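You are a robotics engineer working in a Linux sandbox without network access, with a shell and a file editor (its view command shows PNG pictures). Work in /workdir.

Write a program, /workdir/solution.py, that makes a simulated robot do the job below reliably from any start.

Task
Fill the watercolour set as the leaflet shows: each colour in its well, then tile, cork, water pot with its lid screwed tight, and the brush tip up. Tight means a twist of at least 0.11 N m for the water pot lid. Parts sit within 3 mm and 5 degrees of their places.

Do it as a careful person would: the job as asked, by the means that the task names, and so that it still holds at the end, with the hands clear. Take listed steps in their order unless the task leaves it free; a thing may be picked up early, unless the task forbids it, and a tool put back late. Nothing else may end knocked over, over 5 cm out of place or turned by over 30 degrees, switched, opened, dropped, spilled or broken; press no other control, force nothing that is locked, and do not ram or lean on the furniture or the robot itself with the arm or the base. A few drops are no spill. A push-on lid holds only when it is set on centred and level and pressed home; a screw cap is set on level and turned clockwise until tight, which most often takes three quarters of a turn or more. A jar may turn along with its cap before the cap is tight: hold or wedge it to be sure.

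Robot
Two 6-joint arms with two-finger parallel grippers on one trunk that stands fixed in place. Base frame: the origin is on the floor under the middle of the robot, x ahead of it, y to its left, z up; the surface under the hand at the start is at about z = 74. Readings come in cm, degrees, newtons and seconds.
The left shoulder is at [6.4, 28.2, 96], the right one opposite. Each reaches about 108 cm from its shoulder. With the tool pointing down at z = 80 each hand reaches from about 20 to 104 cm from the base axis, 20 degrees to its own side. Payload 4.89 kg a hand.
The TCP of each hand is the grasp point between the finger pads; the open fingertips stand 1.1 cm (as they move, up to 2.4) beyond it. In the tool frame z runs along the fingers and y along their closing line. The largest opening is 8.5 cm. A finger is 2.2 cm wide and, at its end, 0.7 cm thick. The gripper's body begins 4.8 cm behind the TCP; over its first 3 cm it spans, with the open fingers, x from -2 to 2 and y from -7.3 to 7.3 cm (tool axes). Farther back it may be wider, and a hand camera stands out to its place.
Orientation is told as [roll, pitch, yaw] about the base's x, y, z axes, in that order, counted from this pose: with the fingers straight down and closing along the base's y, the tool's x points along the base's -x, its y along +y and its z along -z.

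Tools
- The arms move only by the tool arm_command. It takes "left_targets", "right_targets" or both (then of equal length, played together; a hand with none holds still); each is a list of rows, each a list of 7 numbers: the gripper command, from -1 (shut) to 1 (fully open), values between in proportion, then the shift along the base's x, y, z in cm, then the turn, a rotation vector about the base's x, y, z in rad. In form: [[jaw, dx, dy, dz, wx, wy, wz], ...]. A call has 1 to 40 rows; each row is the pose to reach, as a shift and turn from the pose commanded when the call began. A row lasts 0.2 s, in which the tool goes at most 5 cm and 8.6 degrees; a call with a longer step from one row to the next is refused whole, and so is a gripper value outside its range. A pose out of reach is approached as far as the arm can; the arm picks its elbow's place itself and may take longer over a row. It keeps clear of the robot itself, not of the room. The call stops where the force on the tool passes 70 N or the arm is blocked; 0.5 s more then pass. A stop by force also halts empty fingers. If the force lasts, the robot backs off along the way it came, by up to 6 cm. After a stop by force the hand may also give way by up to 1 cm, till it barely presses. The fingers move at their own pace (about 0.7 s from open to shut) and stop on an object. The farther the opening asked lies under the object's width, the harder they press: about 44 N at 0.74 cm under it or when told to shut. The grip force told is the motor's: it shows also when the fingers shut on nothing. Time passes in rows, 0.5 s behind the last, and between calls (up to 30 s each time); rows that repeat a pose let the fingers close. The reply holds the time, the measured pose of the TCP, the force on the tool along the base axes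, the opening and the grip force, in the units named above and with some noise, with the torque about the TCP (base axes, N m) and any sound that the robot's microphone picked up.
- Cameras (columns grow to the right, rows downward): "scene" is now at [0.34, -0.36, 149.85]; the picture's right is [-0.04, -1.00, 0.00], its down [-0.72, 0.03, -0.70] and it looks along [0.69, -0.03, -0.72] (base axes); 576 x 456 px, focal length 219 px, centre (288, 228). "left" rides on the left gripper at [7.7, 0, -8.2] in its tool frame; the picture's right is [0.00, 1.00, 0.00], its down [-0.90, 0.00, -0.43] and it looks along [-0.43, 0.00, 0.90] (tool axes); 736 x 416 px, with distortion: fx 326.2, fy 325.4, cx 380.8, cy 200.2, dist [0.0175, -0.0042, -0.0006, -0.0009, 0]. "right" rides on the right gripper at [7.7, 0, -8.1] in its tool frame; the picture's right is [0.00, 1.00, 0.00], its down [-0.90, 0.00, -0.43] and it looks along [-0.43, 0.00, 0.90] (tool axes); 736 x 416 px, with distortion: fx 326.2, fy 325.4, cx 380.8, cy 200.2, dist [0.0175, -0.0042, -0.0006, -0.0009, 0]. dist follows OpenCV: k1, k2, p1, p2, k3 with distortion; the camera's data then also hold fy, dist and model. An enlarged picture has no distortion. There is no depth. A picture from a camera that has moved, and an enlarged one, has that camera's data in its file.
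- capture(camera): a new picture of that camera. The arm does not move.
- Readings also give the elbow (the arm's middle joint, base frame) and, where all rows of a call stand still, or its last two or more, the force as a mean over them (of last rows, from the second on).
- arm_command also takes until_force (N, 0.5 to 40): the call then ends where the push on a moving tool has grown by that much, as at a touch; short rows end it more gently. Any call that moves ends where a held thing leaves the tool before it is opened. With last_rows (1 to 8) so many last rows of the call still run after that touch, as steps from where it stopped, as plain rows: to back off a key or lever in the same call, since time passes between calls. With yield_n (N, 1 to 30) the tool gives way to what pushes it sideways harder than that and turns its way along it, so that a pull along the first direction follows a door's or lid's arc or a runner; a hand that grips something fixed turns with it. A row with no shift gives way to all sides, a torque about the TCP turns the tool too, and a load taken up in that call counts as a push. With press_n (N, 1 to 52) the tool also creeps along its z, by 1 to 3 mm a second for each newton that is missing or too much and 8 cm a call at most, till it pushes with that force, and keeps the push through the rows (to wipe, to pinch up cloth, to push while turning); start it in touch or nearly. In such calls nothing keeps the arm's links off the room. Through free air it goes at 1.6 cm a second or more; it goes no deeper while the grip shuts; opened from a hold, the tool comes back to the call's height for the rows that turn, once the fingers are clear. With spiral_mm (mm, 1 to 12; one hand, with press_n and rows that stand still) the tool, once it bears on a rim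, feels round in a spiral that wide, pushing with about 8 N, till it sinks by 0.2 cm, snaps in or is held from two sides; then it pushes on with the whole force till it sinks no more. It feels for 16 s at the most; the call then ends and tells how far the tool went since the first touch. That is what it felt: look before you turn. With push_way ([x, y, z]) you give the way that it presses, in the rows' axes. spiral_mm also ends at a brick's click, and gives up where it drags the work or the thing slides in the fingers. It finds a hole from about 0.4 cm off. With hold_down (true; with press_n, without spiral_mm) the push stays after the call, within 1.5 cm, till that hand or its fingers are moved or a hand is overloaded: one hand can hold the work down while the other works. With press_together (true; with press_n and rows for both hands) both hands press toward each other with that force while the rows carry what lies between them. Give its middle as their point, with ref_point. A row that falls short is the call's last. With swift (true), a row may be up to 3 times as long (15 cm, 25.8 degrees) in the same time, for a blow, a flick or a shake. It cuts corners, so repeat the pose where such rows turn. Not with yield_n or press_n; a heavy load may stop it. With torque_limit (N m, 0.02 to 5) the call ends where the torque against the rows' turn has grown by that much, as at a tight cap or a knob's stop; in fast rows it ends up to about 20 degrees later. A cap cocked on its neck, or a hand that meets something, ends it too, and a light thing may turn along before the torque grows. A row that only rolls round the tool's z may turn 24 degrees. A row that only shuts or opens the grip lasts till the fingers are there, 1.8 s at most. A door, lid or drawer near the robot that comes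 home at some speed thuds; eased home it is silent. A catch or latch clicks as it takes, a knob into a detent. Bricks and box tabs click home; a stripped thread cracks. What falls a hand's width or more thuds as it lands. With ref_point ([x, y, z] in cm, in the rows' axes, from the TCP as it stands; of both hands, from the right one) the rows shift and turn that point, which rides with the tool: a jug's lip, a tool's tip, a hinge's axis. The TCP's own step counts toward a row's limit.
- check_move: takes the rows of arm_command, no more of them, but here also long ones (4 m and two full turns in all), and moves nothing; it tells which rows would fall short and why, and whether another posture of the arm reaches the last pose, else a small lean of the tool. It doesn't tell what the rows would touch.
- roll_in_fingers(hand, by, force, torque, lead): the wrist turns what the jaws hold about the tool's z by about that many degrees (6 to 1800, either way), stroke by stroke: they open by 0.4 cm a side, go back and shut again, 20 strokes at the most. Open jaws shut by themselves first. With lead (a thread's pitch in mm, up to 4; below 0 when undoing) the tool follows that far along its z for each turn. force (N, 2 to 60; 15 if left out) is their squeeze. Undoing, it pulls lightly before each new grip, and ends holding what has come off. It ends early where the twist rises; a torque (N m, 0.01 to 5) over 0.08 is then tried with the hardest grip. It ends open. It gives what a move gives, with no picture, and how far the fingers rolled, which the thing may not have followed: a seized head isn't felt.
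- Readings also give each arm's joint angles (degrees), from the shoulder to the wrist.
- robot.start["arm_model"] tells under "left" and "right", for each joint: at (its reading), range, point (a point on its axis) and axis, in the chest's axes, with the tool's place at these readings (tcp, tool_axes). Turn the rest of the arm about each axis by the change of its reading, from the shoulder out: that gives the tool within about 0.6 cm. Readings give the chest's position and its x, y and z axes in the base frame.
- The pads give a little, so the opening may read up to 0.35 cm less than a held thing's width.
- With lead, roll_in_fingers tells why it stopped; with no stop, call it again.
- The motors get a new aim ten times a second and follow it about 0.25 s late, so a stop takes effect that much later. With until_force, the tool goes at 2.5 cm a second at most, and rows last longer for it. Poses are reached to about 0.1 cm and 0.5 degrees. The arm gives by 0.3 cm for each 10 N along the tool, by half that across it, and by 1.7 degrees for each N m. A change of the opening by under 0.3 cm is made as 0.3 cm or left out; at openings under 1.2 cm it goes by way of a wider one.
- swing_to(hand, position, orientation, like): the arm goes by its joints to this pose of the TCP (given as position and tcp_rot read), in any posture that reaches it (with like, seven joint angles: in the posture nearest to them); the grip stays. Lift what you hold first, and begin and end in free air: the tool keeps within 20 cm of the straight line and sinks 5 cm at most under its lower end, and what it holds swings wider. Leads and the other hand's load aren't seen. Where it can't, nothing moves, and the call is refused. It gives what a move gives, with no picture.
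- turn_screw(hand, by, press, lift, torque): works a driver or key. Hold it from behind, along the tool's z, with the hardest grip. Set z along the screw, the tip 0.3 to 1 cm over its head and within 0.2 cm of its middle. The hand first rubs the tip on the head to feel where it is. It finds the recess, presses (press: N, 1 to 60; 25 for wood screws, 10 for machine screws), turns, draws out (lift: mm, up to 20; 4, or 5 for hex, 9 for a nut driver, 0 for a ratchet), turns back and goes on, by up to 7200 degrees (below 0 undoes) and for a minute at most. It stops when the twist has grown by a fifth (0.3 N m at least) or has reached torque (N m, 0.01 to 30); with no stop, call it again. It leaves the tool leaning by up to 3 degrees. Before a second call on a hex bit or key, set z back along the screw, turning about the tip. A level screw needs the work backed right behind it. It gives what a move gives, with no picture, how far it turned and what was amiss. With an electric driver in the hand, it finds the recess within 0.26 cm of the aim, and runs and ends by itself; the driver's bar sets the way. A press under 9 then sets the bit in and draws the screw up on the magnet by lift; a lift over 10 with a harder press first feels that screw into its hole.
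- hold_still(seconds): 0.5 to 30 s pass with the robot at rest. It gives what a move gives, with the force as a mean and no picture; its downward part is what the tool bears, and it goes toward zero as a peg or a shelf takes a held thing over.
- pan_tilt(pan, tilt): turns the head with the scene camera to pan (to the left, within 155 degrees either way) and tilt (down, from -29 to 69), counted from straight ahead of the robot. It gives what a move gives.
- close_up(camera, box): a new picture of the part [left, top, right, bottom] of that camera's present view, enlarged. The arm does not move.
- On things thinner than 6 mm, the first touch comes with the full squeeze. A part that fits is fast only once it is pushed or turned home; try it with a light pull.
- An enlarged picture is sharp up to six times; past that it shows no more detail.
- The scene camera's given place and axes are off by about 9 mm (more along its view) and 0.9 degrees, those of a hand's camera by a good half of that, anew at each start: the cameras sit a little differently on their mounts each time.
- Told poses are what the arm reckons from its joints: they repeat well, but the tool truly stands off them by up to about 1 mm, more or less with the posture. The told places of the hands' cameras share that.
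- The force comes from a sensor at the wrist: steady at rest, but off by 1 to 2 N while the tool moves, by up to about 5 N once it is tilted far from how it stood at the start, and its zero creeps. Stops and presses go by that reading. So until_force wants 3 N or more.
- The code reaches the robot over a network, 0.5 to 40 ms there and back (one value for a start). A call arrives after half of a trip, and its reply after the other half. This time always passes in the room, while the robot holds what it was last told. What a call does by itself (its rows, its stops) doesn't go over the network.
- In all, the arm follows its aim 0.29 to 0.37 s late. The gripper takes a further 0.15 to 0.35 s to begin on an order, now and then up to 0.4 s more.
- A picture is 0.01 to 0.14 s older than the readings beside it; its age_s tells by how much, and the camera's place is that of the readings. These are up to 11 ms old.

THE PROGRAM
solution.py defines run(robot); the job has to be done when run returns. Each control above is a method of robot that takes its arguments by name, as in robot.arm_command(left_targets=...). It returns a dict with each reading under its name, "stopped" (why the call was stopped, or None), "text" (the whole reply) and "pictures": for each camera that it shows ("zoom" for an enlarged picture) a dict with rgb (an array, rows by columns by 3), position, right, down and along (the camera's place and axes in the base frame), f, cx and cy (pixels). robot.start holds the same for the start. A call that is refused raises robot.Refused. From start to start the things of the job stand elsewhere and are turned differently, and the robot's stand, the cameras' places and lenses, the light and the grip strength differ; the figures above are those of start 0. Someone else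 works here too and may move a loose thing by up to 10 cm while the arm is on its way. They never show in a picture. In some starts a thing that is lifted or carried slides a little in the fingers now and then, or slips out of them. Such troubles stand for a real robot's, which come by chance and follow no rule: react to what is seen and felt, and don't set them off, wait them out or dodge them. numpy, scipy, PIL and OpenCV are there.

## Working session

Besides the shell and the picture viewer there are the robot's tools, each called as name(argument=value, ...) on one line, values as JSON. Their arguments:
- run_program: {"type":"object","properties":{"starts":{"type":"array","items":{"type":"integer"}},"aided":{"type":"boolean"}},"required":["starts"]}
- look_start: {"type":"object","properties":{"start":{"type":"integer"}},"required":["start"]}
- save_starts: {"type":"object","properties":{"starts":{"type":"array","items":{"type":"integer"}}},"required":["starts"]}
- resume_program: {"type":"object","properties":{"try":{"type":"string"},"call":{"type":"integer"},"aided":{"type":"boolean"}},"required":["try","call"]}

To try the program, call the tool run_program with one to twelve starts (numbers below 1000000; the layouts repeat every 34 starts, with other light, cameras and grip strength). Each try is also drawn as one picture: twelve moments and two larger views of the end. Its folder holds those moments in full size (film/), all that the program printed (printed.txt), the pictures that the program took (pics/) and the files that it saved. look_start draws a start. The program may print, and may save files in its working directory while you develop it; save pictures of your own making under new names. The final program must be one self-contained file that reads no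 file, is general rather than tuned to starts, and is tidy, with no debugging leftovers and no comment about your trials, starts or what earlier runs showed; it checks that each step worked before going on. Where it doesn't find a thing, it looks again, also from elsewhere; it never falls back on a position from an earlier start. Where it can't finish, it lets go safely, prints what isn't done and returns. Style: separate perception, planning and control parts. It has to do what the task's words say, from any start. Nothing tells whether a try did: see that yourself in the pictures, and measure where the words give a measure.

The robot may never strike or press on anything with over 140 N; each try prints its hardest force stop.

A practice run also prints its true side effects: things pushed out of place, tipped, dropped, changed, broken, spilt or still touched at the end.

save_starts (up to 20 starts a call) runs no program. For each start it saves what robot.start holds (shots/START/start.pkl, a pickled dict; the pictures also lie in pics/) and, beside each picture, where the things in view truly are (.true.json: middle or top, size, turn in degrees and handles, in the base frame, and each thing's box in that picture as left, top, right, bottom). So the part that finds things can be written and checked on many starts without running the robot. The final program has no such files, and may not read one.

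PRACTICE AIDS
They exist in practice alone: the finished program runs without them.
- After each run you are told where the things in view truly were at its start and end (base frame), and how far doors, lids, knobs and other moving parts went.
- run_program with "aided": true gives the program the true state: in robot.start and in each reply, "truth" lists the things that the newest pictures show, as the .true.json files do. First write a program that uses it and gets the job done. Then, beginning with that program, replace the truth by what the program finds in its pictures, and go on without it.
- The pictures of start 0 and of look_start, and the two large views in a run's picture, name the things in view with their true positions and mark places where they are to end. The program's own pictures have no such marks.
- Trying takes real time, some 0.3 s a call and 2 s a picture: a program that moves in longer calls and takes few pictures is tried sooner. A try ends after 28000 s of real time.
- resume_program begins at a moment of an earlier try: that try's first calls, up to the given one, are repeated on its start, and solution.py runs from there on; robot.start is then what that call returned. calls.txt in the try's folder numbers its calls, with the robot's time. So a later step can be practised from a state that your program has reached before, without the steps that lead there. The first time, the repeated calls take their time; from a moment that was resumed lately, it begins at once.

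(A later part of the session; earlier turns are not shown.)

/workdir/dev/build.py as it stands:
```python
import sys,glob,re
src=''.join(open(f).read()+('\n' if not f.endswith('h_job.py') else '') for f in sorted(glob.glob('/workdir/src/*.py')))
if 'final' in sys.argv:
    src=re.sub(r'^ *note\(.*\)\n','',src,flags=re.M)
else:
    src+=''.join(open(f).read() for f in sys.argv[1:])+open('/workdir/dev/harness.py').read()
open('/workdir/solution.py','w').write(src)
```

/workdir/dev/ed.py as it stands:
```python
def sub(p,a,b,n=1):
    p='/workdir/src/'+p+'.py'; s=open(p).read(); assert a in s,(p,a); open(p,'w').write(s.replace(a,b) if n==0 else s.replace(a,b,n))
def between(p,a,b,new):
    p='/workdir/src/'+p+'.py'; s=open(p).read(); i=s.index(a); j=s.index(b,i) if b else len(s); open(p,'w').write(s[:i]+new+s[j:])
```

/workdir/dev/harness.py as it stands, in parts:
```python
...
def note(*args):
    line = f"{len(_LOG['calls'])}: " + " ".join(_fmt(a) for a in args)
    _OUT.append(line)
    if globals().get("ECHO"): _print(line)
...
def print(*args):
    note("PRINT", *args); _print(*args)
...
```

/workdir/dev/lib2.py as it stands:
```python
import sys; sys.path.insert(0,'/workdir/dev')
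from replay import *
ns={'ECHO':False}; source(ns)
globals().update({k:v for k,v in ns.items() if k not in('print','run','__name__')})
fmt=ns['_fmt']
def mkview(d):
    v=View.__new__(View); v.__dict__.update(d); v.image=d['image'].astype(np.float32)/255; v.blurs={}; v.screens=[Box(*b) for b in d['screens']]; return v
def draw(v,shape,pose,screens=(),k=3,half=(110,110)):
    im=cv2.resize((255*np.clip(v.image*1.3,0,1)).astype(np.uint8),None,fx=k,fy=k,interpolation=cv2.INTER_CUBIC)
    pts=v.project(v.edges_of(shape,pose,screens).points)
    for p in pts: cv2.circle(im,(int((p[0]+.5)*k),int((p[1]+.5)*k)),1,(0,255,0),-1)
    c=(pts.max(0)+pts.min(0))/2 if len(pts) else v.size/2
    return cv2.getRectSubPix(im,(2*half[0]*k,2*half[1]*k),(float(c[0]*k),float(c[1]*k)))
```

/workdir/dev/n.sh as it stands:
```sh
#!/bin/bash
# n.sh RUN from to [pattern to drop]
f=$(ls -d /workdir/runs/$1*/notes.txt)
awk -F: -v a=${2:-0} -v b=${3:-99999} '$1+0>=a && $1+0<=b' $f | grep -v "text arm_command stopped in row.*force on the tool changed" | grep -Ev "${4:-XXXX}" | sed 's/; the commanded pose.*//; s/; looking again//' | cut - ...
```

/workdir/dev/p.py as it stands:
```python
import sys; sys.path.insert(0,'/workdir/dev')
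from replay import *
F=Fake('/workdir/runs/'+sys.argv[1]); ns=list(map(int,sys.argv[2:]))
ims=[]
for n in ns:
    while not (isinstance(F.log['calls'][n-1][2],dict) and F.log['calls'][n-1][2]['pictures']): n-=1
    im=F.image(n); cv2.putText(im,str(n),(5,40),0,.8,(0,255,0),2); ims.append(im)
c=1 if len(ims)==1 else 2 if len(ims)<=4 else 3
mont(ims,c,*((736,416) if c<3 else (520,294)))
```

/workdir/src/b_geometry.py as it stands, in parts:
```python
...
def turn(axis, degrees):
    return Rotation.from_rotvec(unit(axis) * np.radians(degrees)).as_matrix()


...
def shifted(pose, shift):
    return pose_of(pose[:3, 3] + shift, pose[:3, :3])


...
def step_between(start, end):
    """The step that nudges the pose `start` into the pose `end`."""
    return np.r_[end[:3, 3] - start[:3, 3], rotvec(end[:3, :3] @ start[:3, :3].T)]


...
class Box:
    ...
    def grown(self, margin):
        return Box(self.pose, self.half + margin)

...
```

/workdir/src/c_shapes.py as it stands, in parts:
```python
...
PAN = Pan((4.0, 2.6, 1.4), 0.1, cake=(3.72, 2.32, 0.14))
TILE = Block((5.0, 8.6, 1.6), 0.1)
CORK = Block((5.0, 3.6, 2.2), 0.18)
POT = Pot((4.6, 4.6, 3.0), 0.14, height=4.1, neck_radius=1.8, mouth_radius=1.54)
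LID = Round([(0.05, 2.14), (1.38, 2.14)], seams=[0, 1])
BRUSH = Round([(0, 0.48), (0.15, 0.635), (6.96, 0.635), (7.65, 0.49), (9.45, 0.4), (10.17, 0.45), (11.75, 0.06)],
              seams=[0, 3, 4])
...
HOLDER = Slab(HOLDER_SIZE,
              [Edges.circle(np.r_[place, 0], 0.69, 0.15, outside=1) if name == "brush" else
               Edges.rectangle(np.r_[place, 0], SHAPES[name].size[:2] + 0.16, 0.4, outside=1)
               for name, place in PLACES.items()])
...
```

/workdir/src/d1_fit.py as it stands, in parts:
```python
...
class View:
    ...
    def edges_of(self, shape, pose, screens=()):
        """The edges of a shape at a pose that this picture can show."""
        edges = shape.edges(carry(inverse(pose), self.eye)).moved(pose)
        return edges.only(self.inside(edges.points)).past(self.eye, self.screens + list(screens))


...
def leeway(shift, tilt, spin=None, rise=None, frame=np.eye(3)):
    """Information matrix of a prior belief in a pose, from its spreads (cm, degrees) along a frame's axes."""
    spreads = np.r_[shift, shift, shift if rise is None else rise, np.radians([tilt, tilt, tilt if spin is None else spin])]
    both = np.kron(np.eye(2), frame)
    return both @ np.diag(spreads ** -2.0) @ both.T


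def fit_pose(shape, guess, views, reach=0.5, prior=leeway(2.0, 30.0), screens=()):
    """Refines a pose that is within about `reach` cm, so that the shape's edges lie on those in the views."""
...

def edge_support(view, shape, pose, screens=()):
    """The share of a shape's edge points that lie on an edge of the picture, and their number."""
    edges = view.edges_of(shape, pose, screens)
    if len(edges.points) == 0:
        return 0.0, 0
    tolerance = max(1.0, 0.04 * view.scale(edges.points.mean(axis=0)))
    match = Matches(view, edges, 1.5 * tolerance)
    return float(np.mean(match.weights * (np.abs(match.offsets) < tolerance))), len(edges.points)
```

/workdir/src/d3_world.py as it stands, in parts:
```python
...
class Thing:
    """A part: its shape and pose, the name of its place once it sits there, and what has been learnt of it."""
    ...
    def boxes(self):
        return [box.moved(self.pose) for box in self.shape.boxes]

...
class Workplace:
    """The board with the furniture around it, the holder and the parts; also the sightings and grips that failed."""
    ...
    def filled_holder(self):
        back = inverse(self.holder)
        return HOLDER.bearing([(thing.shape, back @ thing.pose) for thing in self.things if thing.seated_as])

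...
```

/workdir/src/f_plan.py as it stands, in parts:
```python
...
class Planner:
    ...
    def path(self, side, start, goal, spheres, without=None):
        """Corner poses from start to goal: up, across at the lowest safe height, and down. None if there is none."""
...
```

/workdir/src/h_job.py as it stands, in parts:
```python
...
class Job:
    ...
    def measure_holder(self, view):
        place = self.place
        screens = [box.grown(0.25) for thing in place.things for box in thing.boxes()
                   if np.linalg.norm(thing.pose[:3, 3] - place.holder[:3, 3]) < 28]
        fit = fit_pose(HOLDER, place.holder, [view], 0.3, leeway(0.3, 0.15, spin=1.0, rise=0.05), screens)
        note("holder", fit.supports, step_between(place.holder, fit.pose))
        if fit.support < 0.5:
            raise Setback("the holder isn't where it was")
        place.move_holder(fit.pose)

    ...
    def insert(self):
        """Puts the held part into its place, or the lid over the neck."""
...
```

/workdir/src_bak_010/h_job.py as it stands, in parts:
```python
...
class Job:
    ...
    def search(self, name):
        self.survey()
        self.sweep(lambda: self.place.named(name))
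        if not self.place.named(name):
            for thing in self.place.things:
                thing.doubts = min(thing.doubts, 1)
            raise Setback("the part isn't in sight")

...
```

```bash
cd /workdir && cat > dev/t17.py <<'EOF'
import sys; sys.path.insert(0,'/workdir/dev')
from lib2 import *
K=dict(pan=PAN,tile=TILE,cork=CORK,pot=POT,lid=LID,brush=BRUSH)
for run in sys.argv[1:]:
    R=pickle.load(open(f'/workdir/dev/holder_{run}.pkl','rb'))
    h0=R[0]['holder']
    for r in R:
        v=mkview(r['view']); p=Workplace(None,r['holder'])
        held=None
        for k,pose,s,h in r['things']:
            t=Thing(K[k],pose,1); t.seated_as=s; p.things.append(t)
            if h: held=k
        screens=[b.grown(.25) for t in p.things for b in t.boxes() if np.linalg.norm(t.pose[:3,3]-p.holder[:3,3])<28]
        loose=[b.grown(.25) for t in p.things for b in t.boxes() if not t.seated_as and np.linalg.norm(t.pose[:3,3]-p.holder[:3,3])<28]
        pr=leeway(0.3,0.15,spin=1.0,rise=0.05)
        a=fit_pose(HOLDER,p.holder,[v],0.3,pr,screens)
        b=fit_pose(p.filled_holder(),p.holder,[v],0.3,pr,loose)
        na=len(v.edges_of(HOLDER,p.holder,screens).points); nb=len(v.edges_of(p.filled_holder(),p.holder,loose).points)
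        f=lambda x:'%5.1f %5.1f %5.1f %5.2f'%(*(step_between(h0,x.pose)[:3]*10),np.degrees(step_between(h0,x.pose)[5]))
        print(r['n'],'%-5s'%held,'%.2f %3d'%(a.support,na),f(a),' | %.2f %3d'%(b.support,nb),f(b))
EOF
python3 dev/t17.py 011_start54 011_start59
```

```text
47 pan   0.91 231   0.3  -0.1   0.2  0.05  | 0.91 231   0.3  -0.1   0.2  0.05
51 None  0.89 306   0.3  -0.3   0.3  0.02  | 0.89 306   0.3  -0.3   0.3  0.02
64 pan   0.74 194  -0.8  -0.1   0.1 -0.02  | 0.82 278  -0.9  -0.1   0.3  0.07
68 None  0.78 259  -0.8   0.0   0.1 -0.03  | 0.78 343  -0.9  -0.1   0.2  0.08
95 pan   0.77 106   0.1  -0.1   0.2  0.06  | 0.80 221   0.3   0.3  -0.1 -0.06
99 None  0.79 175   0.2   0.0   0.3  0.06  | 0.74 319   0.4   0.3   0.1 -0.09
110 pan   0.84 162   0.3  -0.4   0.2 -0.01  | 0.75 215   0.3  -0.4   0.2 -0.01
114 None  0.87 250   0.4  -0.4   0.1  0.01  | 0.81 343   0.4  -0.4   0.2  0.01
125 pan   0.82 147   0.4  -0.4   0.5 -0.03  | 0.87 311   0.3  -0.5   0.6  0.02
129 None  0.90 219   0.2  -0.2   0.3  0.01  | 0.84 457   0.1  -0.2   0.4  0.03
140 pan   0.86 117   0.3  -0.3   0.4  0.02  | 0.85 404   0.2  -0.2   0.4  0.00
144 None  0.82 171   0.3  -0.3   0.2  0.03  | 0.83 530   0.1  -0.2   0.4  0.04
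155 pan   0.76 220   0.1  -0.3   0.2  0.04  | 0.73 427   0.1  -0.3   0.4 -0.02
159 None  0.81 251   0.2  -0.2   0.0  0.04  | 0.76 495   0.1  -0.3   0.3 -0.02
170 pan   0.83 133   0.1  -0.2   0.1  0.10  | 0.86 501   0.0  -0.2   0.3  0.00
174 None  0.83 190   0.0  -0.2   0.3  0.05  | 0.83 612  -0.1  -0.1   0.5 -0.02
185 pan   0.79  86  -0.1  -0.1   0.1  0.16  | 0.84 432  -0.1  -0.1   0.3  0.01
189 None  0.72 126   0.1  -0.2   0.3  0.13  | 0.79 545  -0.0  -0.2   0.6  0.00
200 pan   0.90 154   0.5  -0.2   0.1  0.04  | 0.90 458   0.2  -0.1   0.5  0.07
204 None  0.86 179   0.6  -0.4   0.2  0.07  | 0.88 567   0.3  -0.3   0.7  0.03
215 pan   0.73  98   0.4  -0.3   0.2  0.10  | 0.88 603  -0.0  -0.4   0.8 -0.04
219 None  0.70 145   0.4  -0.4   0.3  0.08  | 0.84 764   0.2  -0.4   0.7 -0.01
230 pan   0.74  80   0.3  -0.1   0.2  0.08  | 0.87 808   0.0  -0.1   0.6  0.01
234 None  0.67 113  -0.2  -0.2   0.3  0.04  | 0.83 944  -0.1  -0.2   0.6  0.01
261 tile  0.97  31   0.1   0.1   0.5 -0.10  | 0.84 351   0.1  -0.4   1.0 -0.26
266 None  0.57  49  -1.2   1.1   0.7  0.81  | 0.56 444   0.6   0.5   0.4  0.58
293 cork  0.91  93  -4.4   0.3   0.7  0.94  | 0.67 517  -1.8   0.5   1.0  0.92
295 cork  0.85  90  -4.3   0.1   0.5  1.01  | 0.83 542  -4.5   0.3   0.8  0.97
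299 None  0.82 108  -4.5   0.6   0.4  0.86  | 0.80 645  -4.4   0.5   0.7  0.97
310 pot   0.82  62  -3.9   0.2   0.4  1.15  | 0.84 414  -4.5   0.3   0.7  0.95
314 None  0.73  58  -4.1   0.6   0.2  0.87  | 0.80 510  -4.3   0.4   0.8  0.93
325 lid   0.75  44  -4.5   0.2   0.4  0.97  | 0.82 554  -4.5   0.2   0.6  0.94
353 None  0.93  75  -2.2   0.4   0.5  0.66  | 0.85 582  -2.5   0.5   0.7  0.57
364 brush 0.64  20  -2.7   1.1   0.7  0.59  | 0.78 868  -2.5   0.5   0.5  0.61
368 None  0.93  29  -2.9   0.6   0.8  0.59  | 0.77 1008  -2.5   0.4   0.6  0.61
47 pan   0.95 339   0.0   0.5   0.1 -0.01  | 0.95 339   0.0   0.5   0.1 -0.01
51 None  0.93 377  -0.2   0.5  -0.1 -0.00  | 0.93 377  -0.2   0.5  -0.1 -0.00
78 pan   0.93 258  -0.3   0.4  -0.0  0.00  | 0.93 309  -0.3   0.4  -0.0 -0.01
82 None  0.95 294   0.0   0.5   0.1  0.01  | 0.95 355   0.0   0.4   0.1 -0.00
93 pan   0.94 166  -0.2   0.3   0.2 -0.02  | 0.94 289  -0.2   0.3   0.2 -0.06
97 None  0.97 197  -0.1   0.5   0.2 -0.01  | 0.91 343  -0.2   0.5   0.2 -0.05
108 pan   0.95 177  -0.3   0.6   0.5  0.01  | 0.83 213  -0.4   0.6   0.5  0.03
112 None  0.90 190  -0.5   0.7   0.1  0.03  | 0.83 252  -0.5   0.7   0.2  0.00
123 pan   0.95 177  -0.4   0.5   0.1  0.02  | 0.95 343  -0.5   0.4   0.4  0.06
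127 None  0.94 198   0.1   0.5   0.1  0.02  | 0.88 412   0.1   0.5   0.1  0.04
138 pan   0.96 184  -0.2   0.4  -0.1  0.02  | 0.94 485  -0.3   0.4   0.1  0.05
142 None  0.91 208  -0.2   0.6   0.1  0.03  | 0.91 568  -0.3   0.6   0.2  0.03
169 pan   0.94 265  -0.4   0.6   0.4  0.00  | 0.93 362  -0.4   0.6   0.4  0.02
173 None  0.95 292  -0.1   0.7   0.1  0.01  | 0.94 421  -0.1   0.6   0.1  0.02
184 pan   0.87 194  -0.3   0.6   0.4 -0.04  | 0.90 372  -0.3   0.6   0.5 -0.05
188 None  0.93 219  -0.3   0.6   0.3 -0.03  | 0.91 458  -0.3   0.6   0.4 -0.02
199 pan   0.92 109  -0.1   0.5   0.4 -0.04  | 0.90 355  -0.1   0.5   0.6 -0.07
203 None  0.96 140  -0.2   0.6   0.3 -0.00  | 0.89 455  -0.2   0.6   0.4 -0.01
218 pan   0.97 152  -0.6   0.6   0.3  0.08  | 0.82 285  -0.6   0.6   0.4  0.09
222 None  0.97 157  -0.5   0.7   0.2  0.05  | 0.91 372  -0.5   0.7   0.6  0.07
233 pan   0.97 146  -0.7   0.7   0.4  0.04  | 0.93 422  -0.7   0.7   0.8  0.09
237 None  0.97 154  -0.5   0.6   0.2  0.03  | 0.90 518  -0.5   0.6   0.5  0.07
248 pan   0.93 140  -0.5   0.4   0.5  0.05  | 0.93 506  -0.6   0.4   0.9  0.08
252 None  0.90 152  -0.5   0.5   0.4  0.04  | 0.87 609  -0.6   0.6   0.7  0.07
291 tile  0.49  60   0.7   1.3   0.4 -0.03  | 0.85 307   0.7  -1.2   0.4 -0.01
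317 tile  0.67  62   0.8   0.3   0.9  0.04  | 0.88 306   0.6  -1.0   0.5 -0.02
319 tile  0.77  78   0.5  -0.9   0.4 -0.05  | 0.87 332   0.5  -0.9   0.4 -0.05
323 None  0.84 126   0.5  -1.2   0.5 -0.05  | 0.89 445   0.5  -1.2   0.4 -0.03
335 cork  0.77 128  -0.5   0.7   0.5  0.01  | 0.83 376  -0.5   0.6   0.5  0.08
339 None  0.83 138  -0.4   0.7   0.5  0.04  | 0.81 547  -0.4   0.7   0.6  0.10
350 pot   0.99  78  -0.3   0.7   0.5 -0.03  | 0.79 215  -0.4   0.7   0.6  0.00
354 None  0.97  70  -0.1   0.8   0.4 -0.02  | 0.89 464  -0.3   0.8   0.7  0.04
385 lid   0.87  58   0.4   0.5   0.3  0.00  | 0.90 742   0.2   0.5   0.4  0.02
412 None  0.76  66   0.9   1.0   0.3 -0.05  | 0.92 579   0.3   0.9   0.7  0.11
423 brush 0.63  21   0.7   0.4   0.5  0.05  | 0.80 871   0.4   0.5   0.7 -0.04
427 None  0.93  27   1.1   0.6   0.6  0.02  | 0.77 1036   0.7   0.6   0.6 -0.04
```

```bash
cd /workdir && W=170 dev/n.sh 011_start54 234 300; python3 dev/p.py 011_start54 261 266
```

```text
234: holder [0.67] [-0.5 -0.1 0.1mm -0.1 0.0 -0.0d]
234: seated beige 0.90 0.89 [0.4 -0.1 0.1mm 0.0 0.0 -0.0d] [-0.2 -0.0 0.9mm 0.3 0.9 0.0d]
239: inspect tile(99.04,16.86,74.98 h-50 t2) [0.89 0.92] tile(97.97,16.68,75.81 h129 t0)
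239: colours [[10 beige] [10 black]]
239: transfer tile left 11.47 6.80 5.00 <97.4,16.2,78.0 h-141 z[0.29, 0.23, -0.93]> [0.00 0.00 1.00] [0.00 0.00 0.00]
241: last look [1.00 0.83 0.71] 1.00 [-0.3 -0.1 -0.6mm 0.2 -0.0 0.0d]
243: gripped 5.00 5.00 26.00 [0.4 -0.4 -0.0mm -0.3 -0.0 -0.0d]
244: stop <77.1,7.9,74.9 h-90 z[0.0, 0.0, 1.0]>
246: in hand [0.90] [-0.2 -0.3 0.3mm 0.1 -0.0 0.0d]
254: inspect tile(77.13,7.87,75.74 h-90 t0) [0.98 0.77] tile(77.24,7.81,75.72 h-90 t1)
254: colours [[10 beige] [10 black]]
254: transfer tile right 3.56 6.80 5.00 <77.2,7.8,77.5 h180 z[0.0, 0.01, -1.0]> None [0.00 0.00 0.00]
256: last look [0.98 0.76 0.97] 0.98 [-0.1 -0.3 0.2mm -0.1 0.0 0.1d]
258: gripped 5.00 5.00 25.20 [0.1 0.3 -0.2mm 0.1 -0.3 0.2d]
261: in hand [0.93] [-0.1 -0.5 -0.2mm 0.3 0.1 0.0d]
261: holder [0.97] [0.4 0.3 0.2mm -0.1 0.1 -0.1d]
262: down [-0.40 0.10 -0.90] [-0.0 0.4 6.6mm -0.2 0.1 -0.2d]
263:   text arm_command the right tool went since the first touch: [-0.36, 0.09, 0.02] | stopped in row 5 (right hand): it sank and bears again, or is held from two sides
263: spiral [-0.80 1.90 -1.60] [-3.8 1.1 2.3mm -0.1 0.1 0.6d]
266: holder [0.57] [-1.4 0.9 0.2mm -0.0 -0.0 0.9d]
266: seated tile 0.50 0.98 [1.0 -0.4 0.3mm -0.3 0.0 -0.1d] [-2.3 -0.3 0.7mm -0.1 -0.2 0.1d]
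271: inspect cork(93.24,1.47,75.99 h-106 t1) [0.82 1.00] cork(93.16,1.45,76.05 h-106 t0)
271: colours [[10 beige] [10 black]]
271: transfer cork left 9.41 6.80 5.00 <92.4,1.7,78.4 h164 z[0.36, -0.1, -0.93]> [0.00 0.00 1.00] [0.00 0.00 0.00]
273: last look [0.82 1.00 0.88] 0.81 [0.4 -0.1 -0.2mm 0.0 -0.2 0.1d]
275: gripped 5.00 5.00 30.30 [-0.2 -0.3 0.1mm 0.1 0.0 -0.0d]
276: stop <81.1,7.9,74.9 h90 z[0.0, 0.0, 1.0]>
278: in hand [0.91] [-0.2 -0.4 0.3mm 0.2 0.2 -0.1d]
286: inspect cork(81.12,7.96,75.99 h90 t0) [1.00 0.85] cork(81.13,7.90,75.94 h90 t0)
286: colours [[10 beige] [10 black]]
286: transfer cork right 2.82 5.40 3.60 <81.1,7.9,78.1 h-90 z[0.01, 0.0, -1.0]> None [0.00 0.00 0.00]
288: last look [0.99 0.92 0.91] 1.00 [0.3 0.4 0.3mm -0.1 -0.2 -0.4d]
290: gripped 3.60 3.60 30.50 [0.4 -0.0 0.0mm 0.0 -0.2 0.3d]
293: in hand [0.87] [-1.9 -0.6 -0.1mm -0.1 -0.3 -0.3d]
293: holder [0.91] [-3.2 -0.7 -0.0mm -0.0 0.0 0.1d]
295: in hand [0.91] [-0.1 0.1 0.1mm -0.1 -0.2 -0.2d]
295: holder [0.85] [0.1 -0.2 -0.1mm -0.0 0.1 0.1d]
296: down [0.40 0.30 1.00] [0.3 -0.1 -0.6mm -0.0 -0.1 0.1d]
299: holder [0.82] [-0.2 0.5 -0.1mm -0.1 0.0 -0.1d]
299: seated cork 0.97 0.98 [-0.0 -0.3 -0.0mm -0.0 -0.0 0.5d] [0.2 -0.4 -0.3mm -0.3 -0.3 0.5d]
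```

View /workdir/pics/m.png

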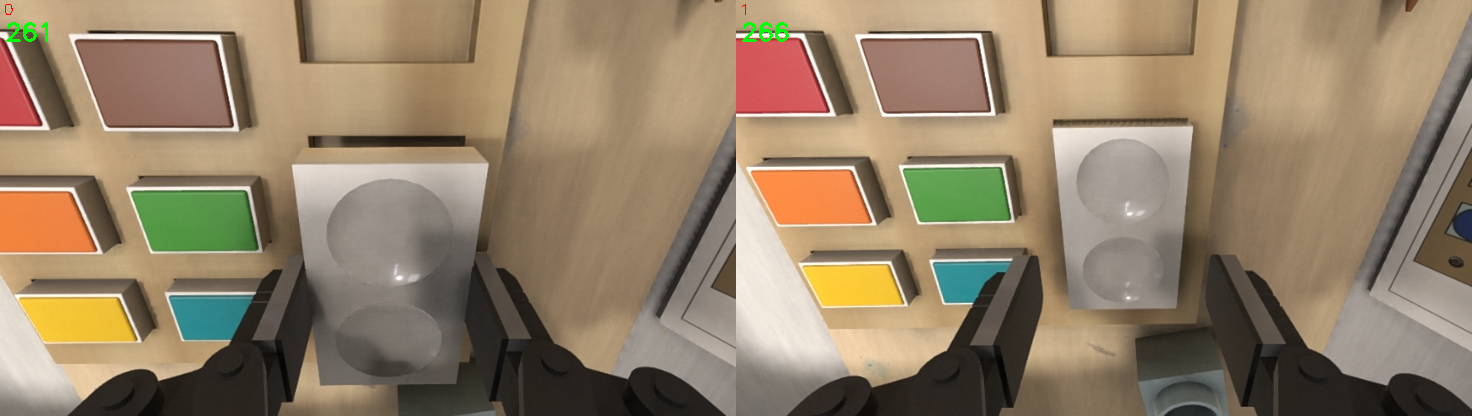

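```bash
cd /workdir && python3 - <<'EOF'
exec(open('/workdir/dev/ed.py').read())
sub('d1_fit','''def edge_support(view''','''def follow_slab(slab, pose, view, screens):
    """The pose of a slab that stands where it stood, or has been pushed by some millimetres."""
    prior = leeway(0.3, 0.15, spin=1.0, rise=0.05)
    best = fit_pose(slab, pose, [view], 0.3, prior, screens)
    if best.support < 0.75:
        pushes = [turn(Z, angle + 75 * length) @ X * length for length in (0.35, 0.75) for angle in range(0, 360, 60)]
        pushed = max((fit_pose(slab, shifted(pose, push), [view], 0.3, prior, screens) for push in pushes),
                     key=lambda fit: fit.support)
        if pushed.support > best.support + 0.05:
            best = fit_pose(slab, pushed.pose, [view], 0.2, prior, screens)
    return best


def edge_support(view''')
between('h_job','''        screens = [box.grown(0.25) for thing in place.things for box in thing.boxes()''','''        note("holder", fit.supports''','''        screens = [box.grown(0.25) for thing in place.things for box in thing.boxes()
                   if not thing.seated_as and np.linalg.norm(thing.pose[:3, 3] - place.holder[:3, 3]) < 28]
        fit = follow_slab(place.filled_holder(), place.holder, view, screens)
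''')
EOF
grep -n "def measure_holder" -A 12 src/h_job.py; cat dev/ed.py
```

```text
286:    def measure_holder(self, view):
287-        place = self.place
288-        screens = [box.grown(0.25) for thing in place.things for box in thing.boxes()
289-                   if not thing.seated_as and np.linalg.norm(thing.pose[:3, 3] - place.holder[:3, 3]) < 28]
290-        fit = follow_slab(place.filled_holder(), place.holder, view, screens)
291-        note("holder", fit.supports, step_between(place.holder, fit.pose))
292-        if fit.support < 0.5:
293-            raise Setback("the holder isn't where it was")
294-        place.move_holder(fit.pose)
295-
296-    def sight(self):
297-        """Measures the held part and its place in one picture."""
298-        load, place = self.load, self.place
def sub(p,a,b,n=1):
    p='/workdir/src/'+p+'.py'; s=open(p).read(); assert a in s,(p,a); open(p,'w').write(s.replace(a,b) if n==0 else s.replace(a,b,n))
def between(p,a,b,new):
    p='/workdir/src/'+p+'.py'; s=open(p).read(); i=s.index(a); j=s.index(b,i) if b else len(s); open(p,'w').write(s[:i]+new+s[j:])
```

```bash
cd /workdir
python3 dev/build.py && python3 -c "import ast;ast.parse(open('solution.py').read())"
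```

```text
(no output)
```

run_program(starts=[76,35,46])

```text
start 76: the program ran to its end; ended at 714 s after 374 calls; force stops 0; side effects: none; picture: runs/013_start76/film.png
truly, at the start (base frame, cm): pan holder middle [74.6, -17.0, 76.0], turned -90.0 degrees; yellow paint pan middle [60.6, -54.1, 75.3], turned -3.0 degrees; orange paint pan middle [94.7, 11.2, 75.4], turned -145.0 degrees; red paint pan middle [75.6, -59.7, 74.8], turned -50.0 degrees; pink paint pan middle [56.3, -6.5, 74.8], turned -123.0 degrees; purple paint pan middle [55.1, -37.1, 74.8], turned -26.0 degrees; blue paint pan middle [64.9, 17.0, 75.7], turned 62.0 degrees; teal paint pan middle [91.0, 0.9, 75.7], turned 20.0 degrees; green paint pan middle [64.1, -37.7, 75.7], turned 59.0 degrees; brown paint pan middle [79.5, 9.7, 75.7], turned -101.0 degrees; beige paint pan middle [83.6, -51.3, 75.7], turned 6.0 degrees; grey paint pan middle [75.6, -37.0, 75.7], turned -91.0 degrees; black paint pan middle [67.6, 10.5, 75.7], turned -95.0 degrees; mixing tile middle [80.3, 17.9, 75.7], turned 96.0 degrees; cork dabbing block middle [90.2, -6.2, 76.0], turned 62.0 degrees; square water pot middle [76.6, -50.4, 76.9], turned -162.0 degrees
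truly, at the end (base frame, cm): pan holder middle [73.0, -16.9, 76.0], turned -93.0 degrees; yellow paint pan middle [79.9, -6.2, 77.2], turned -93.0 degrees; orange paint pan middle [79.7, -10.6, 77.2], turned -93.0 degrees; red paint pan middle [79.6, -14.9, 77.2], turned -93.0 degrees; pink paint pan middle [79.4, -19.3, 77.2], turned -93.0 degrees; purple paint pan middle [79.2, -23.7, 77.2], turned -93.0 degrees; blue paint pan middle [79.0, -28.1, 77.2], turned 87.0 degrees; teal paint pan middle [74.4, -5.9, 77.2], turned 87.0 degrees; green paint pan middle [74.1, -10.3, 77.2], turned 87.0 degrees; brown paint pan middle [74.0, -14.8, 77.2], turned -92.0 degrees; beige paint pan middle [73.8, -19.1, 77.2], turned 87.0 degrees; grey paint pan middle [73.6, -23.5, 77.2], turned -93.0 degrees; black paint pan middle [73.4, -27.9, 77.2], turned -93.0 degrees; mixing tile middle [67.9, -8.4, 77.2], turned 87.0 degrees; cork dabbing block middle [67.4, -16.9, 77.5], turned 87.0 degrees; square water pot middle [67.2, -23.2, 78.4], turned 177.0 degrees
beige: the part isn't where it was seen; looking again
The set is filled.
real 459 cpu 40

start 35: the program ran to its end; ended at 681 s after 366 calls; force stops 0; side effects: none; picture: runs/013_start35/film.png
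truly, at the start (base frame, cm): pan holder middle [79.6, -12.0, 76.0], turned -90.0 degrees; yellow paint pan middle [59.3, -23.5, 74.8], turned 144.0 degrees; orange paint pan middle [83.3, 22.2, 75.7], turned -116.0 degrees; red paint pan middle [82.7, -44.0, 75.7], turned -127.0 degrees; pink paint pan middle [66.1, -14.2, 75.3], turned 21.0 degrees; purple paint pan middle [59.8, -37.0, 74.8], turned 145.0 degrees; blue paint pan middle [72.8, 27.1, 75.7], turned -87.0 degrees; teal paint pan middle [94.2, 1.1, 75.7], turned 95.0 degrees; green paint pan middle [61.1, -30.6, 74.8], turned -91.0 degrees; brown paint pan middle [83.1, 30.5, 74.8], turned -127.0 degrees; beige paint pan middle [92.3, -53.2, 75.2], turned -94.0 degrees; grey paint pan middle [85.4, -30.4, 75.7], turned 8.0 degrees; black paint pan middle [72.6, 13.2, 75.7], turned 114.0 degrees; mixing tile middle [96.9, 21.5, 75.7], turned -110.0 degrees; cork dabbing block middle [89.2, 8.4, 76.0], turned 175.0 degrees; square water pot middle [84.2, -53.9, 76.5], turned -92.0 degrees
truly, at the end (base frame, cm): pan holder middle [79.6, -12.0, 76.0], turned -90.0 degrees; yellow paint pan middle [86.1, -1.0, 77.2], turned 90.0 degrees; orange paint pan middle [86.1, -5.3, 77.2], turned -90.0 degrees; red paint pan middle [86.0, -9.8, 77.2], turned -90.0 degrees; pink paint pan middle [86.0, -14.2, 77.2], turned 90.0 degrees; purple paint pan middle [86.1, -18.6, 77.2], turned 90.0 degrees; blue paint pan middle [86.1, -23.0, 77.2], turned -90.0 degrees; teal paint pan middle [80.4, -1.0, 77.2], turned 90.0 degrees; green paint pan middle [80.4, -5.4, 77.2], turned -90.0 degrees; brown paint pan middle [80.5, -9.8, 77.2], turned -90.0 degrees; beige paint pan middle [80.5, -14.2, 77.2], turned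 -91.0 degrees; grey paint pan middle [80.5, -18.6, 77.2], turned 90.0 degrees; black paint pan middle [80.5, -23.0, 77.2], turned 91.0 degrees; mixing tile middle [74.0, -3.8, 77.2], turned 90.0 degrees; cork dabbing block middle [74.0, -12.2, 77.5], turned 90.0 degrees; square water pot middle [74.0, -18.6, 78.4], turned -91.0 degrees
red: the hand didn't arrive (stopped in row 4 (right hand): the held thing left the tool; the commanded pose is now the measured one); looking again
The set is filled.
real 412 cpu 36

start 46: the program ran to its end; ended at 714 s after 385 calls; force stops 0; side effects: none; picture: runs/013_start46/film.png
truly, at the start (base frame, cm): pan holder middle [79.6, -22.0, 76.0], turned -90.0 degrees; yellow paint pan middle [66.2, -59.3, 75.3], turned -104.0 degrees; orange paint pan middle [88.8, 18.4, 75.6], turned -32.0 degrees; red paint pan middle [94.8, -62.3, 75.6], turned -162.0 degrees; pink paint pan middle [60.5, -16.9, 74.8], turned -81.0 degrees; purple paint pan middle [73.6, -55.8, 75.7], turned -83.0 degrees; blue paint pan middle [75.0, 20.1, 75.3], turned -96.0 degrees; teal paint pan middle [95.5, -13.3, 75.7], turned -104.0 degrees; green paint pan middle [66.6, -49.2, 75.4], turned 75.0 degrees; brown paint pan middle [86.8, 8.3, 75.7], turned -86.0 degrees; beige paint pan middle [86.0, -59.3, 75.7], turned 45.0 degrees; grey paint pan middle [83.4, -40.0, 75.7], turned -97.0 degrees; black paint pan middle [70.3, 4.1, 75.7], turned 153.0 degrees; mixing tile middle [96.3, 9.0, 75.7], turned -174.0 degrees; cork dabbing block middle [89.5, 1.4, 76.0], turned 84.0 degrees; square water pot middle [90.0, -51.6, 76.9], turned 169.0 degrees
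truly, at the end (base frame, cm): pan holder middle [79.7, -22.0, 76.0], turned -90.0 degrees; yellow paint pan middle [86.0, -11.0, 77.2], turned -90.0 degrees; orange paint pan middle [86.1, -15.4, 77.2], turned -90.0 degrees; red paint pan middle [86.1, -19.8, 77.2], turned -90.0 degrees; pink paint pan middle [86.0, -24.2, 77.2], turned -90.0 degrees; purple paint pan middle [86.1, -28.6, 77.2], turned -90.0 degrees; blue paint pan middle [86.1, -33.1, 77.2], turned 90.0 degrees; teal paint pan middle [80.5, -11.0, 77.2], turned -90.0 degrees; green paint pan middle [80.5, -15.4, 77.2], turned 90.0 degrees; brown paint pan middle [80.5, -19.8, 77.2], turned -90.0 degrees; beige paint pan middle [80.4, -24.2, 77.2], turned 90.0 degrees; grey paint pan middle [80.5, -28.6, 77.2], turned -90.0 degrees; black paint pan middle [80.5, -33.1, 77.2], turned 90.0 degrees; mixing tile middle [74.0, -13.9, 77.2], turned 90.0 degrees; cork dabbing block middle [74.0, -22.2, 77.5], turned 90.0 degrees; square water pot middle [74.1, -28.6, 78.4], turned 179.0 degrees
blue: a finger touched something on the way down; looking again
The set is filled.
real 448 cpu 47
```

```bash
cd /workdir && cat > dev/sus.py <<'EOF'
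"""suspicious notes of runs"""
import sys,re,glob
for run in sys.argv[1:]:
  for f in sorted(glob.glob(f'/workdir/runs/{run}*/notes.txt')):
    print('==',f.split('/')[-2])
    for l in open(f):
        l=l.rstrip(); k=l.split()[1] if len(l.split())>1 else ''
        nums=lambda s:[float(x) for x in re.findall(r'-?\d+\.\d+',s)]
        show=False
        if k=='holder' and 'board' not in l:
            n=nums(l); show=n[0]<0.7 or max(map(abs,n[1:4]))>2.0
        elif k=='in':
            n=nums(l); show=len(n)<7 or n[0]<0.65 or max(map(abs,n[1:4]))>2.2
        elif k=='inspect':
            m=re.search(r'\) \[(.*?)\]',l); n=nums(m.group(1)); show=len(n)<2 or min(n)<0.55
        elif k=='last':
            n=nums(l.split('] ')[1]); show=n[0]<0.65 or max(map(abs,n[1:4]))>1.5
        elif k=='seated':
            n=nums(l); show=max(n[:2])<0.72
        elif k=='pot':
            n=nums(l); show=n[0]<0.6
        elif k=='colours':
            n=[int(x) for x in re.findall(r'\[(\d+) ',l)]; show=(n[1]-n[0]<6 or n[0]>12) and n!=[10,10]
        elif k in('spiral','PRINT','REFUSED','refind','gone','held','Traceback'): show=True
        if show: print(re.sub(r'; the commanded.*','',l)[:150])
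EOF
python3 dev/sus.py 013
```

```text
== 013_start35
46: PRINT red: the hand didn't arrive (stopped in row 4 (right hand): the held thing left the tool
83: in hand [0.82] [0.2 0.1 3.4mm -0.0 -0.3 0.2d]
116: in hand [0.90] [1.7 -0.5 3.0mm -0.0 3.3 -0.0d]
340: held twist 0.23
366: PRINT The set is filled.
== 013_start46
102: colours [[9 blue] [12 purple]]
120: PRINT blue: a finger touched something on the way down; looking again
129: gone pan(73.13,1.70,75.61 h45 t0) None 0.54
338: spiral [0.10 0.10 1.30] [-0.4 0.4 4.1mm 0.1 -0.2 -0.0d]
359: held twist 0.20
377: holder [0.66] [0.0 -0.0 -0.2mm -0.0 -0.0 -0.0d]
385: PRINT The set is filled.
== 013_start76
200: spiral [-8.00 -6.10 8.30] [-7.5 4.2 2.2mm -0.3 0.2 -1.3d]
203: holder [0.89] [-8.0 4.2 -0.1mm 0.1 -0.2 -0.8d]
237: inspect pan(86.72,-4.99,76.34 h-96 t19) [0.03 0.02] pan(86.93,-4.99,76.10 h-102 t19)
237: PRINT beige: the part isn't where it was seen; looking again
273: holder [0.90] [-0.0 -2.1 -0.0mm 0.1 -0.0 -0.0d]
277: spiral [-10.50 -1.70 6.50] [-2.3 5.9 1.2mm -0.2 0.3 -1.3d]
280: holder [0.91] [-4.6 3.4 -0.1mm 0.0 -0.0 -1.3d]
324: spiral [-0.30 0.70 0.70] [-1.6 -0.7 4.4mm -0.7 -0.3 0.1d]
347: held twist 0.19
363: spiral [3.30 -0.70 -0.10] [-5.3 -8.1 -1.1mm 0.2 -0.2 -1.0d]
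366: holder [0.78] [-4.1 -6.7 0.4mm -0.1 -0.1 -0.5d]
374: PRINT The set is filled.
```

```bash
cd /workdir && W=160 dev/n.sh 013_start76 190 203; W=160 dev/n.sh 013_start76 228 238;  W=160 dev/n.sh 013_start76 265 281; W=160 dev/n.sh 013_start76 318 326; W=160 dev/n.sh 013_start76 350 367; python3 dev/p.py 013_start76 198 203 237 275 361 366
```

```text
191: inspect pan(90.63,0.93,75.86 h108 t2) [1.00 0.98] pan(91.03,1.05,75.68 h110 t0)
191: colours [[1 teal] [31 blue]]
191: transfer teal right 8.78 5.80 4.00 <90.4,0.8,77.9 h-160 z[0.26, 0.09, -0.96]> None [0.00 0.00 0.00]
193: last look [1.00 0.98 0.96] 0.96 [-0.1 -0.1 -0.0mm -0.1 0.2 -0.1d]
195: gripped 4.01 4.00 31.30 [-0.1 -0.5 -0.1mm 0.0 0.1 0.0d]
198: in hand [0.94] [0.2 1.0 0.1mm -0.1 0.2 0.0d]
198: holder [0.89] [-0.1 0.1 0.4mm 0.1 -0.2 -0.0d]
199: down [-0.30 0.00 -1.10] [-0.8 -0.3 6.0mm 0.2 -0.1 0.1d]
200:   text arm_command the right tool went since the first touch: [-0.67, 0.43, 0.0]
200: spiral [-8.00 -6.10 8.30] [-7.5 4.2 2.2mm -0.3 0.2 -1.3d]
203: holder [0.89] [-8.0 4.2 -0.1mm 0.1 -0.2 -0.8d]
203: seated teal 0.97 0.97 [0.6 0.5 0.1mm -0.1 0.0 0.1d] [0.6 -0.3 0.6mm -1.3 -0.3 -0.0d]
229: in hand [0.85] [-0.4 0.9 -0.1mm 0.0 -0.1 0.1d]
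229: holder [0.89] [0.1 0.3 -0.1mm 0.1 -0.1 0.0d]
230: down [-0.50 -0.20 0.60] [0.1 -0.3 2.1mm 0.0 0.1 0.1d]
233: holder [0.92] [0.3 -0.2 -0.2mm 0.1 -0.1 -0.0d]
233: seated grey 0.98 0.91 [-0.3 -0.0 0.0mm 0.0 0.0 -0.3d] [-0.4 0.0 0.8mm 0.3 -0.6 -0.4d]
237: inspect pan(86.72,-4.99,76.34 h-96 t19) [0.03 0.02] pan(86.93,-4.99,76.10 h-102 t19)
237: PRINT beige: the part isn't where it was seen
266: inspect tile(80.06,17.93,75.96 h-174 t0) [0.98 1.00] tile(80.32,17.86,75.85 h-174 t0)
266: colours [[10 beige] [10 black]]
266: transfer tile left 3.61 6.80 5.00 <80.3,17.9,77.6 h96 z[0.01, 0.0, -1.0]> None [0.00 0.00 0.00]
268: last look [0.98 1.00 0.98] 0.98 [0.0 -0.0 -0.1mm 0.1 0.1 0.0d]
270: gripped 5.00 5.00 26.00 [-0.1 0.4 0.4mm 0.3 -0.1 0.3d]
273: in hand [0.97] [0.6 -0.0 0.2mm 0.1 -0.1 -0.2d]
273: holder [0.90] [-0.0 -2.1 -0.0mm 0.1 -0.0 -0.0d]
275: in hand [0.96] [-0.0 -0.0 0.1mm 0.1 -0.0 0.0d]
275: holder [0.89] [0.2 0.1 -0.1mm 0.1 -0.0 -0.0d]
276: down [0.10 0.00 -1.20] [0.1 -0.2 7.3mm 0.1 -0.1 -0.3d]
277:   text arm_command the left tool went since the first touch: [-0.23, 0.58, -0.01]
277: spiral [-10.50 -1.70 6.50] [-2.3 5.9 1.2mm -0.2 0.3 -1.3d]
280: holder [0.91] [-4.6 3.4 -0.1mm 0.0 -0.0 -1.3d]
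280: seated tile 0.95 0.96 [0.5 0.7 0.5mm -0.3 0.0 -0.0d] [0.5 1.0 1.1mm 0.0 -0.0 0.0d]
319: gripped 4.28 4.28 25.70 [-0.2 0.5 -0.8mm 0.0 -0.0 0.2d]
322: in hand [0.71] [-0.4 0.5 -0.1mm -0.2 -0.1 -0.0d]
322: holder [0.97] [0.3 -0.0 0.5mm 0.1 -0.1 0.1d]
322: pot [0.91] [0.2 -0.1 0.0mm -0.0 -0.0 -0.0d]
323: down [-0.10 0.20 1.00] [0.3 -0.3 10.9mm 0.3 -0.1 0.1d]
324:   text arm_command the right tool went since the first touch: [-0.18, -0.04, -0.6] | stopped in row 5 (right hand): it sank and bears again, or is held fro
324: spiral [-0.30 0.70 0.70] [-1.6 -0.7 4.4mm -0.7 -0.3 0.1d]
325: stroke <67.5,-22.5,82.3 h-162 z[-0.01, -0.0, -1.0]> [-0.40 -0.60 3.00] 0.00
326: stroke <67.6,-22.5,82.2 h84 z[-0.0, 0.02, -1.0]> [-2.80 0.80 3.70] -0.01
350: holder [0.91] [1.0 0.3 -0.3mm 0.0 -0.1 0.0d]
350: seated lid 0.89 0.95 [-0.4 0.7 -0.1mm 0.0 -0.0 -0.0d] [-0.3 0.9 0.2mm 1.3 -0.7 -0.0d]
354: inspect brush(90.79,-17.89,75.77 h2 t92) [0.84 0.83] brush(89.92,-17.69,76.54 h0 t90)
354: colours [[10 beige] [10 black]]
354: transfer brush right 10.04 3.07 1.27 <89.9,-16.3,77.8 h-90 z[-0.0, 0.57, -0.82]> None [0.00 0.00 0.00]
356: last look [0.85 0.85 0.92] 0.92 [0.4 -0.1 -0.3mm -0.1 0.0 -0.2d]
358: gripped 1.29 1.27 25.60 [0.0 -0.2 0.2mm -0.3 -0.0 -0.2d]
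361: in hand [0.87] [-0.2 0.6 -0.1mm 0.2 -0.2 0.3d]
361: holder [0.82] [0.4 -0.1 0.3mm 0.0 -0.1 -0.1d]
362: down [-0.50 -0.30 -0.20] [0.6 -0.6 14.8mm -0.3 0.0 0.3d]
363:   text arm_command the right tool went since the first touch: [-0.57, -0.76, 0.01]
363: spiral [3.30 -0.70 -0.10] [-5.3 -8.1 -1.1mm 0.2 -0.2 -1.0d]
366: holder [0.78] [-4.1 -6.7 0.4mm -0.1 -0.1 -0.5d]
366: seated brush 0.87 0.91 [-0.9 -0.2 -0.1mm 0.0 -0.1 -0.0d] [-1.7 0.6 -1.6mm 0.1 -0.0 -0.0d]
```

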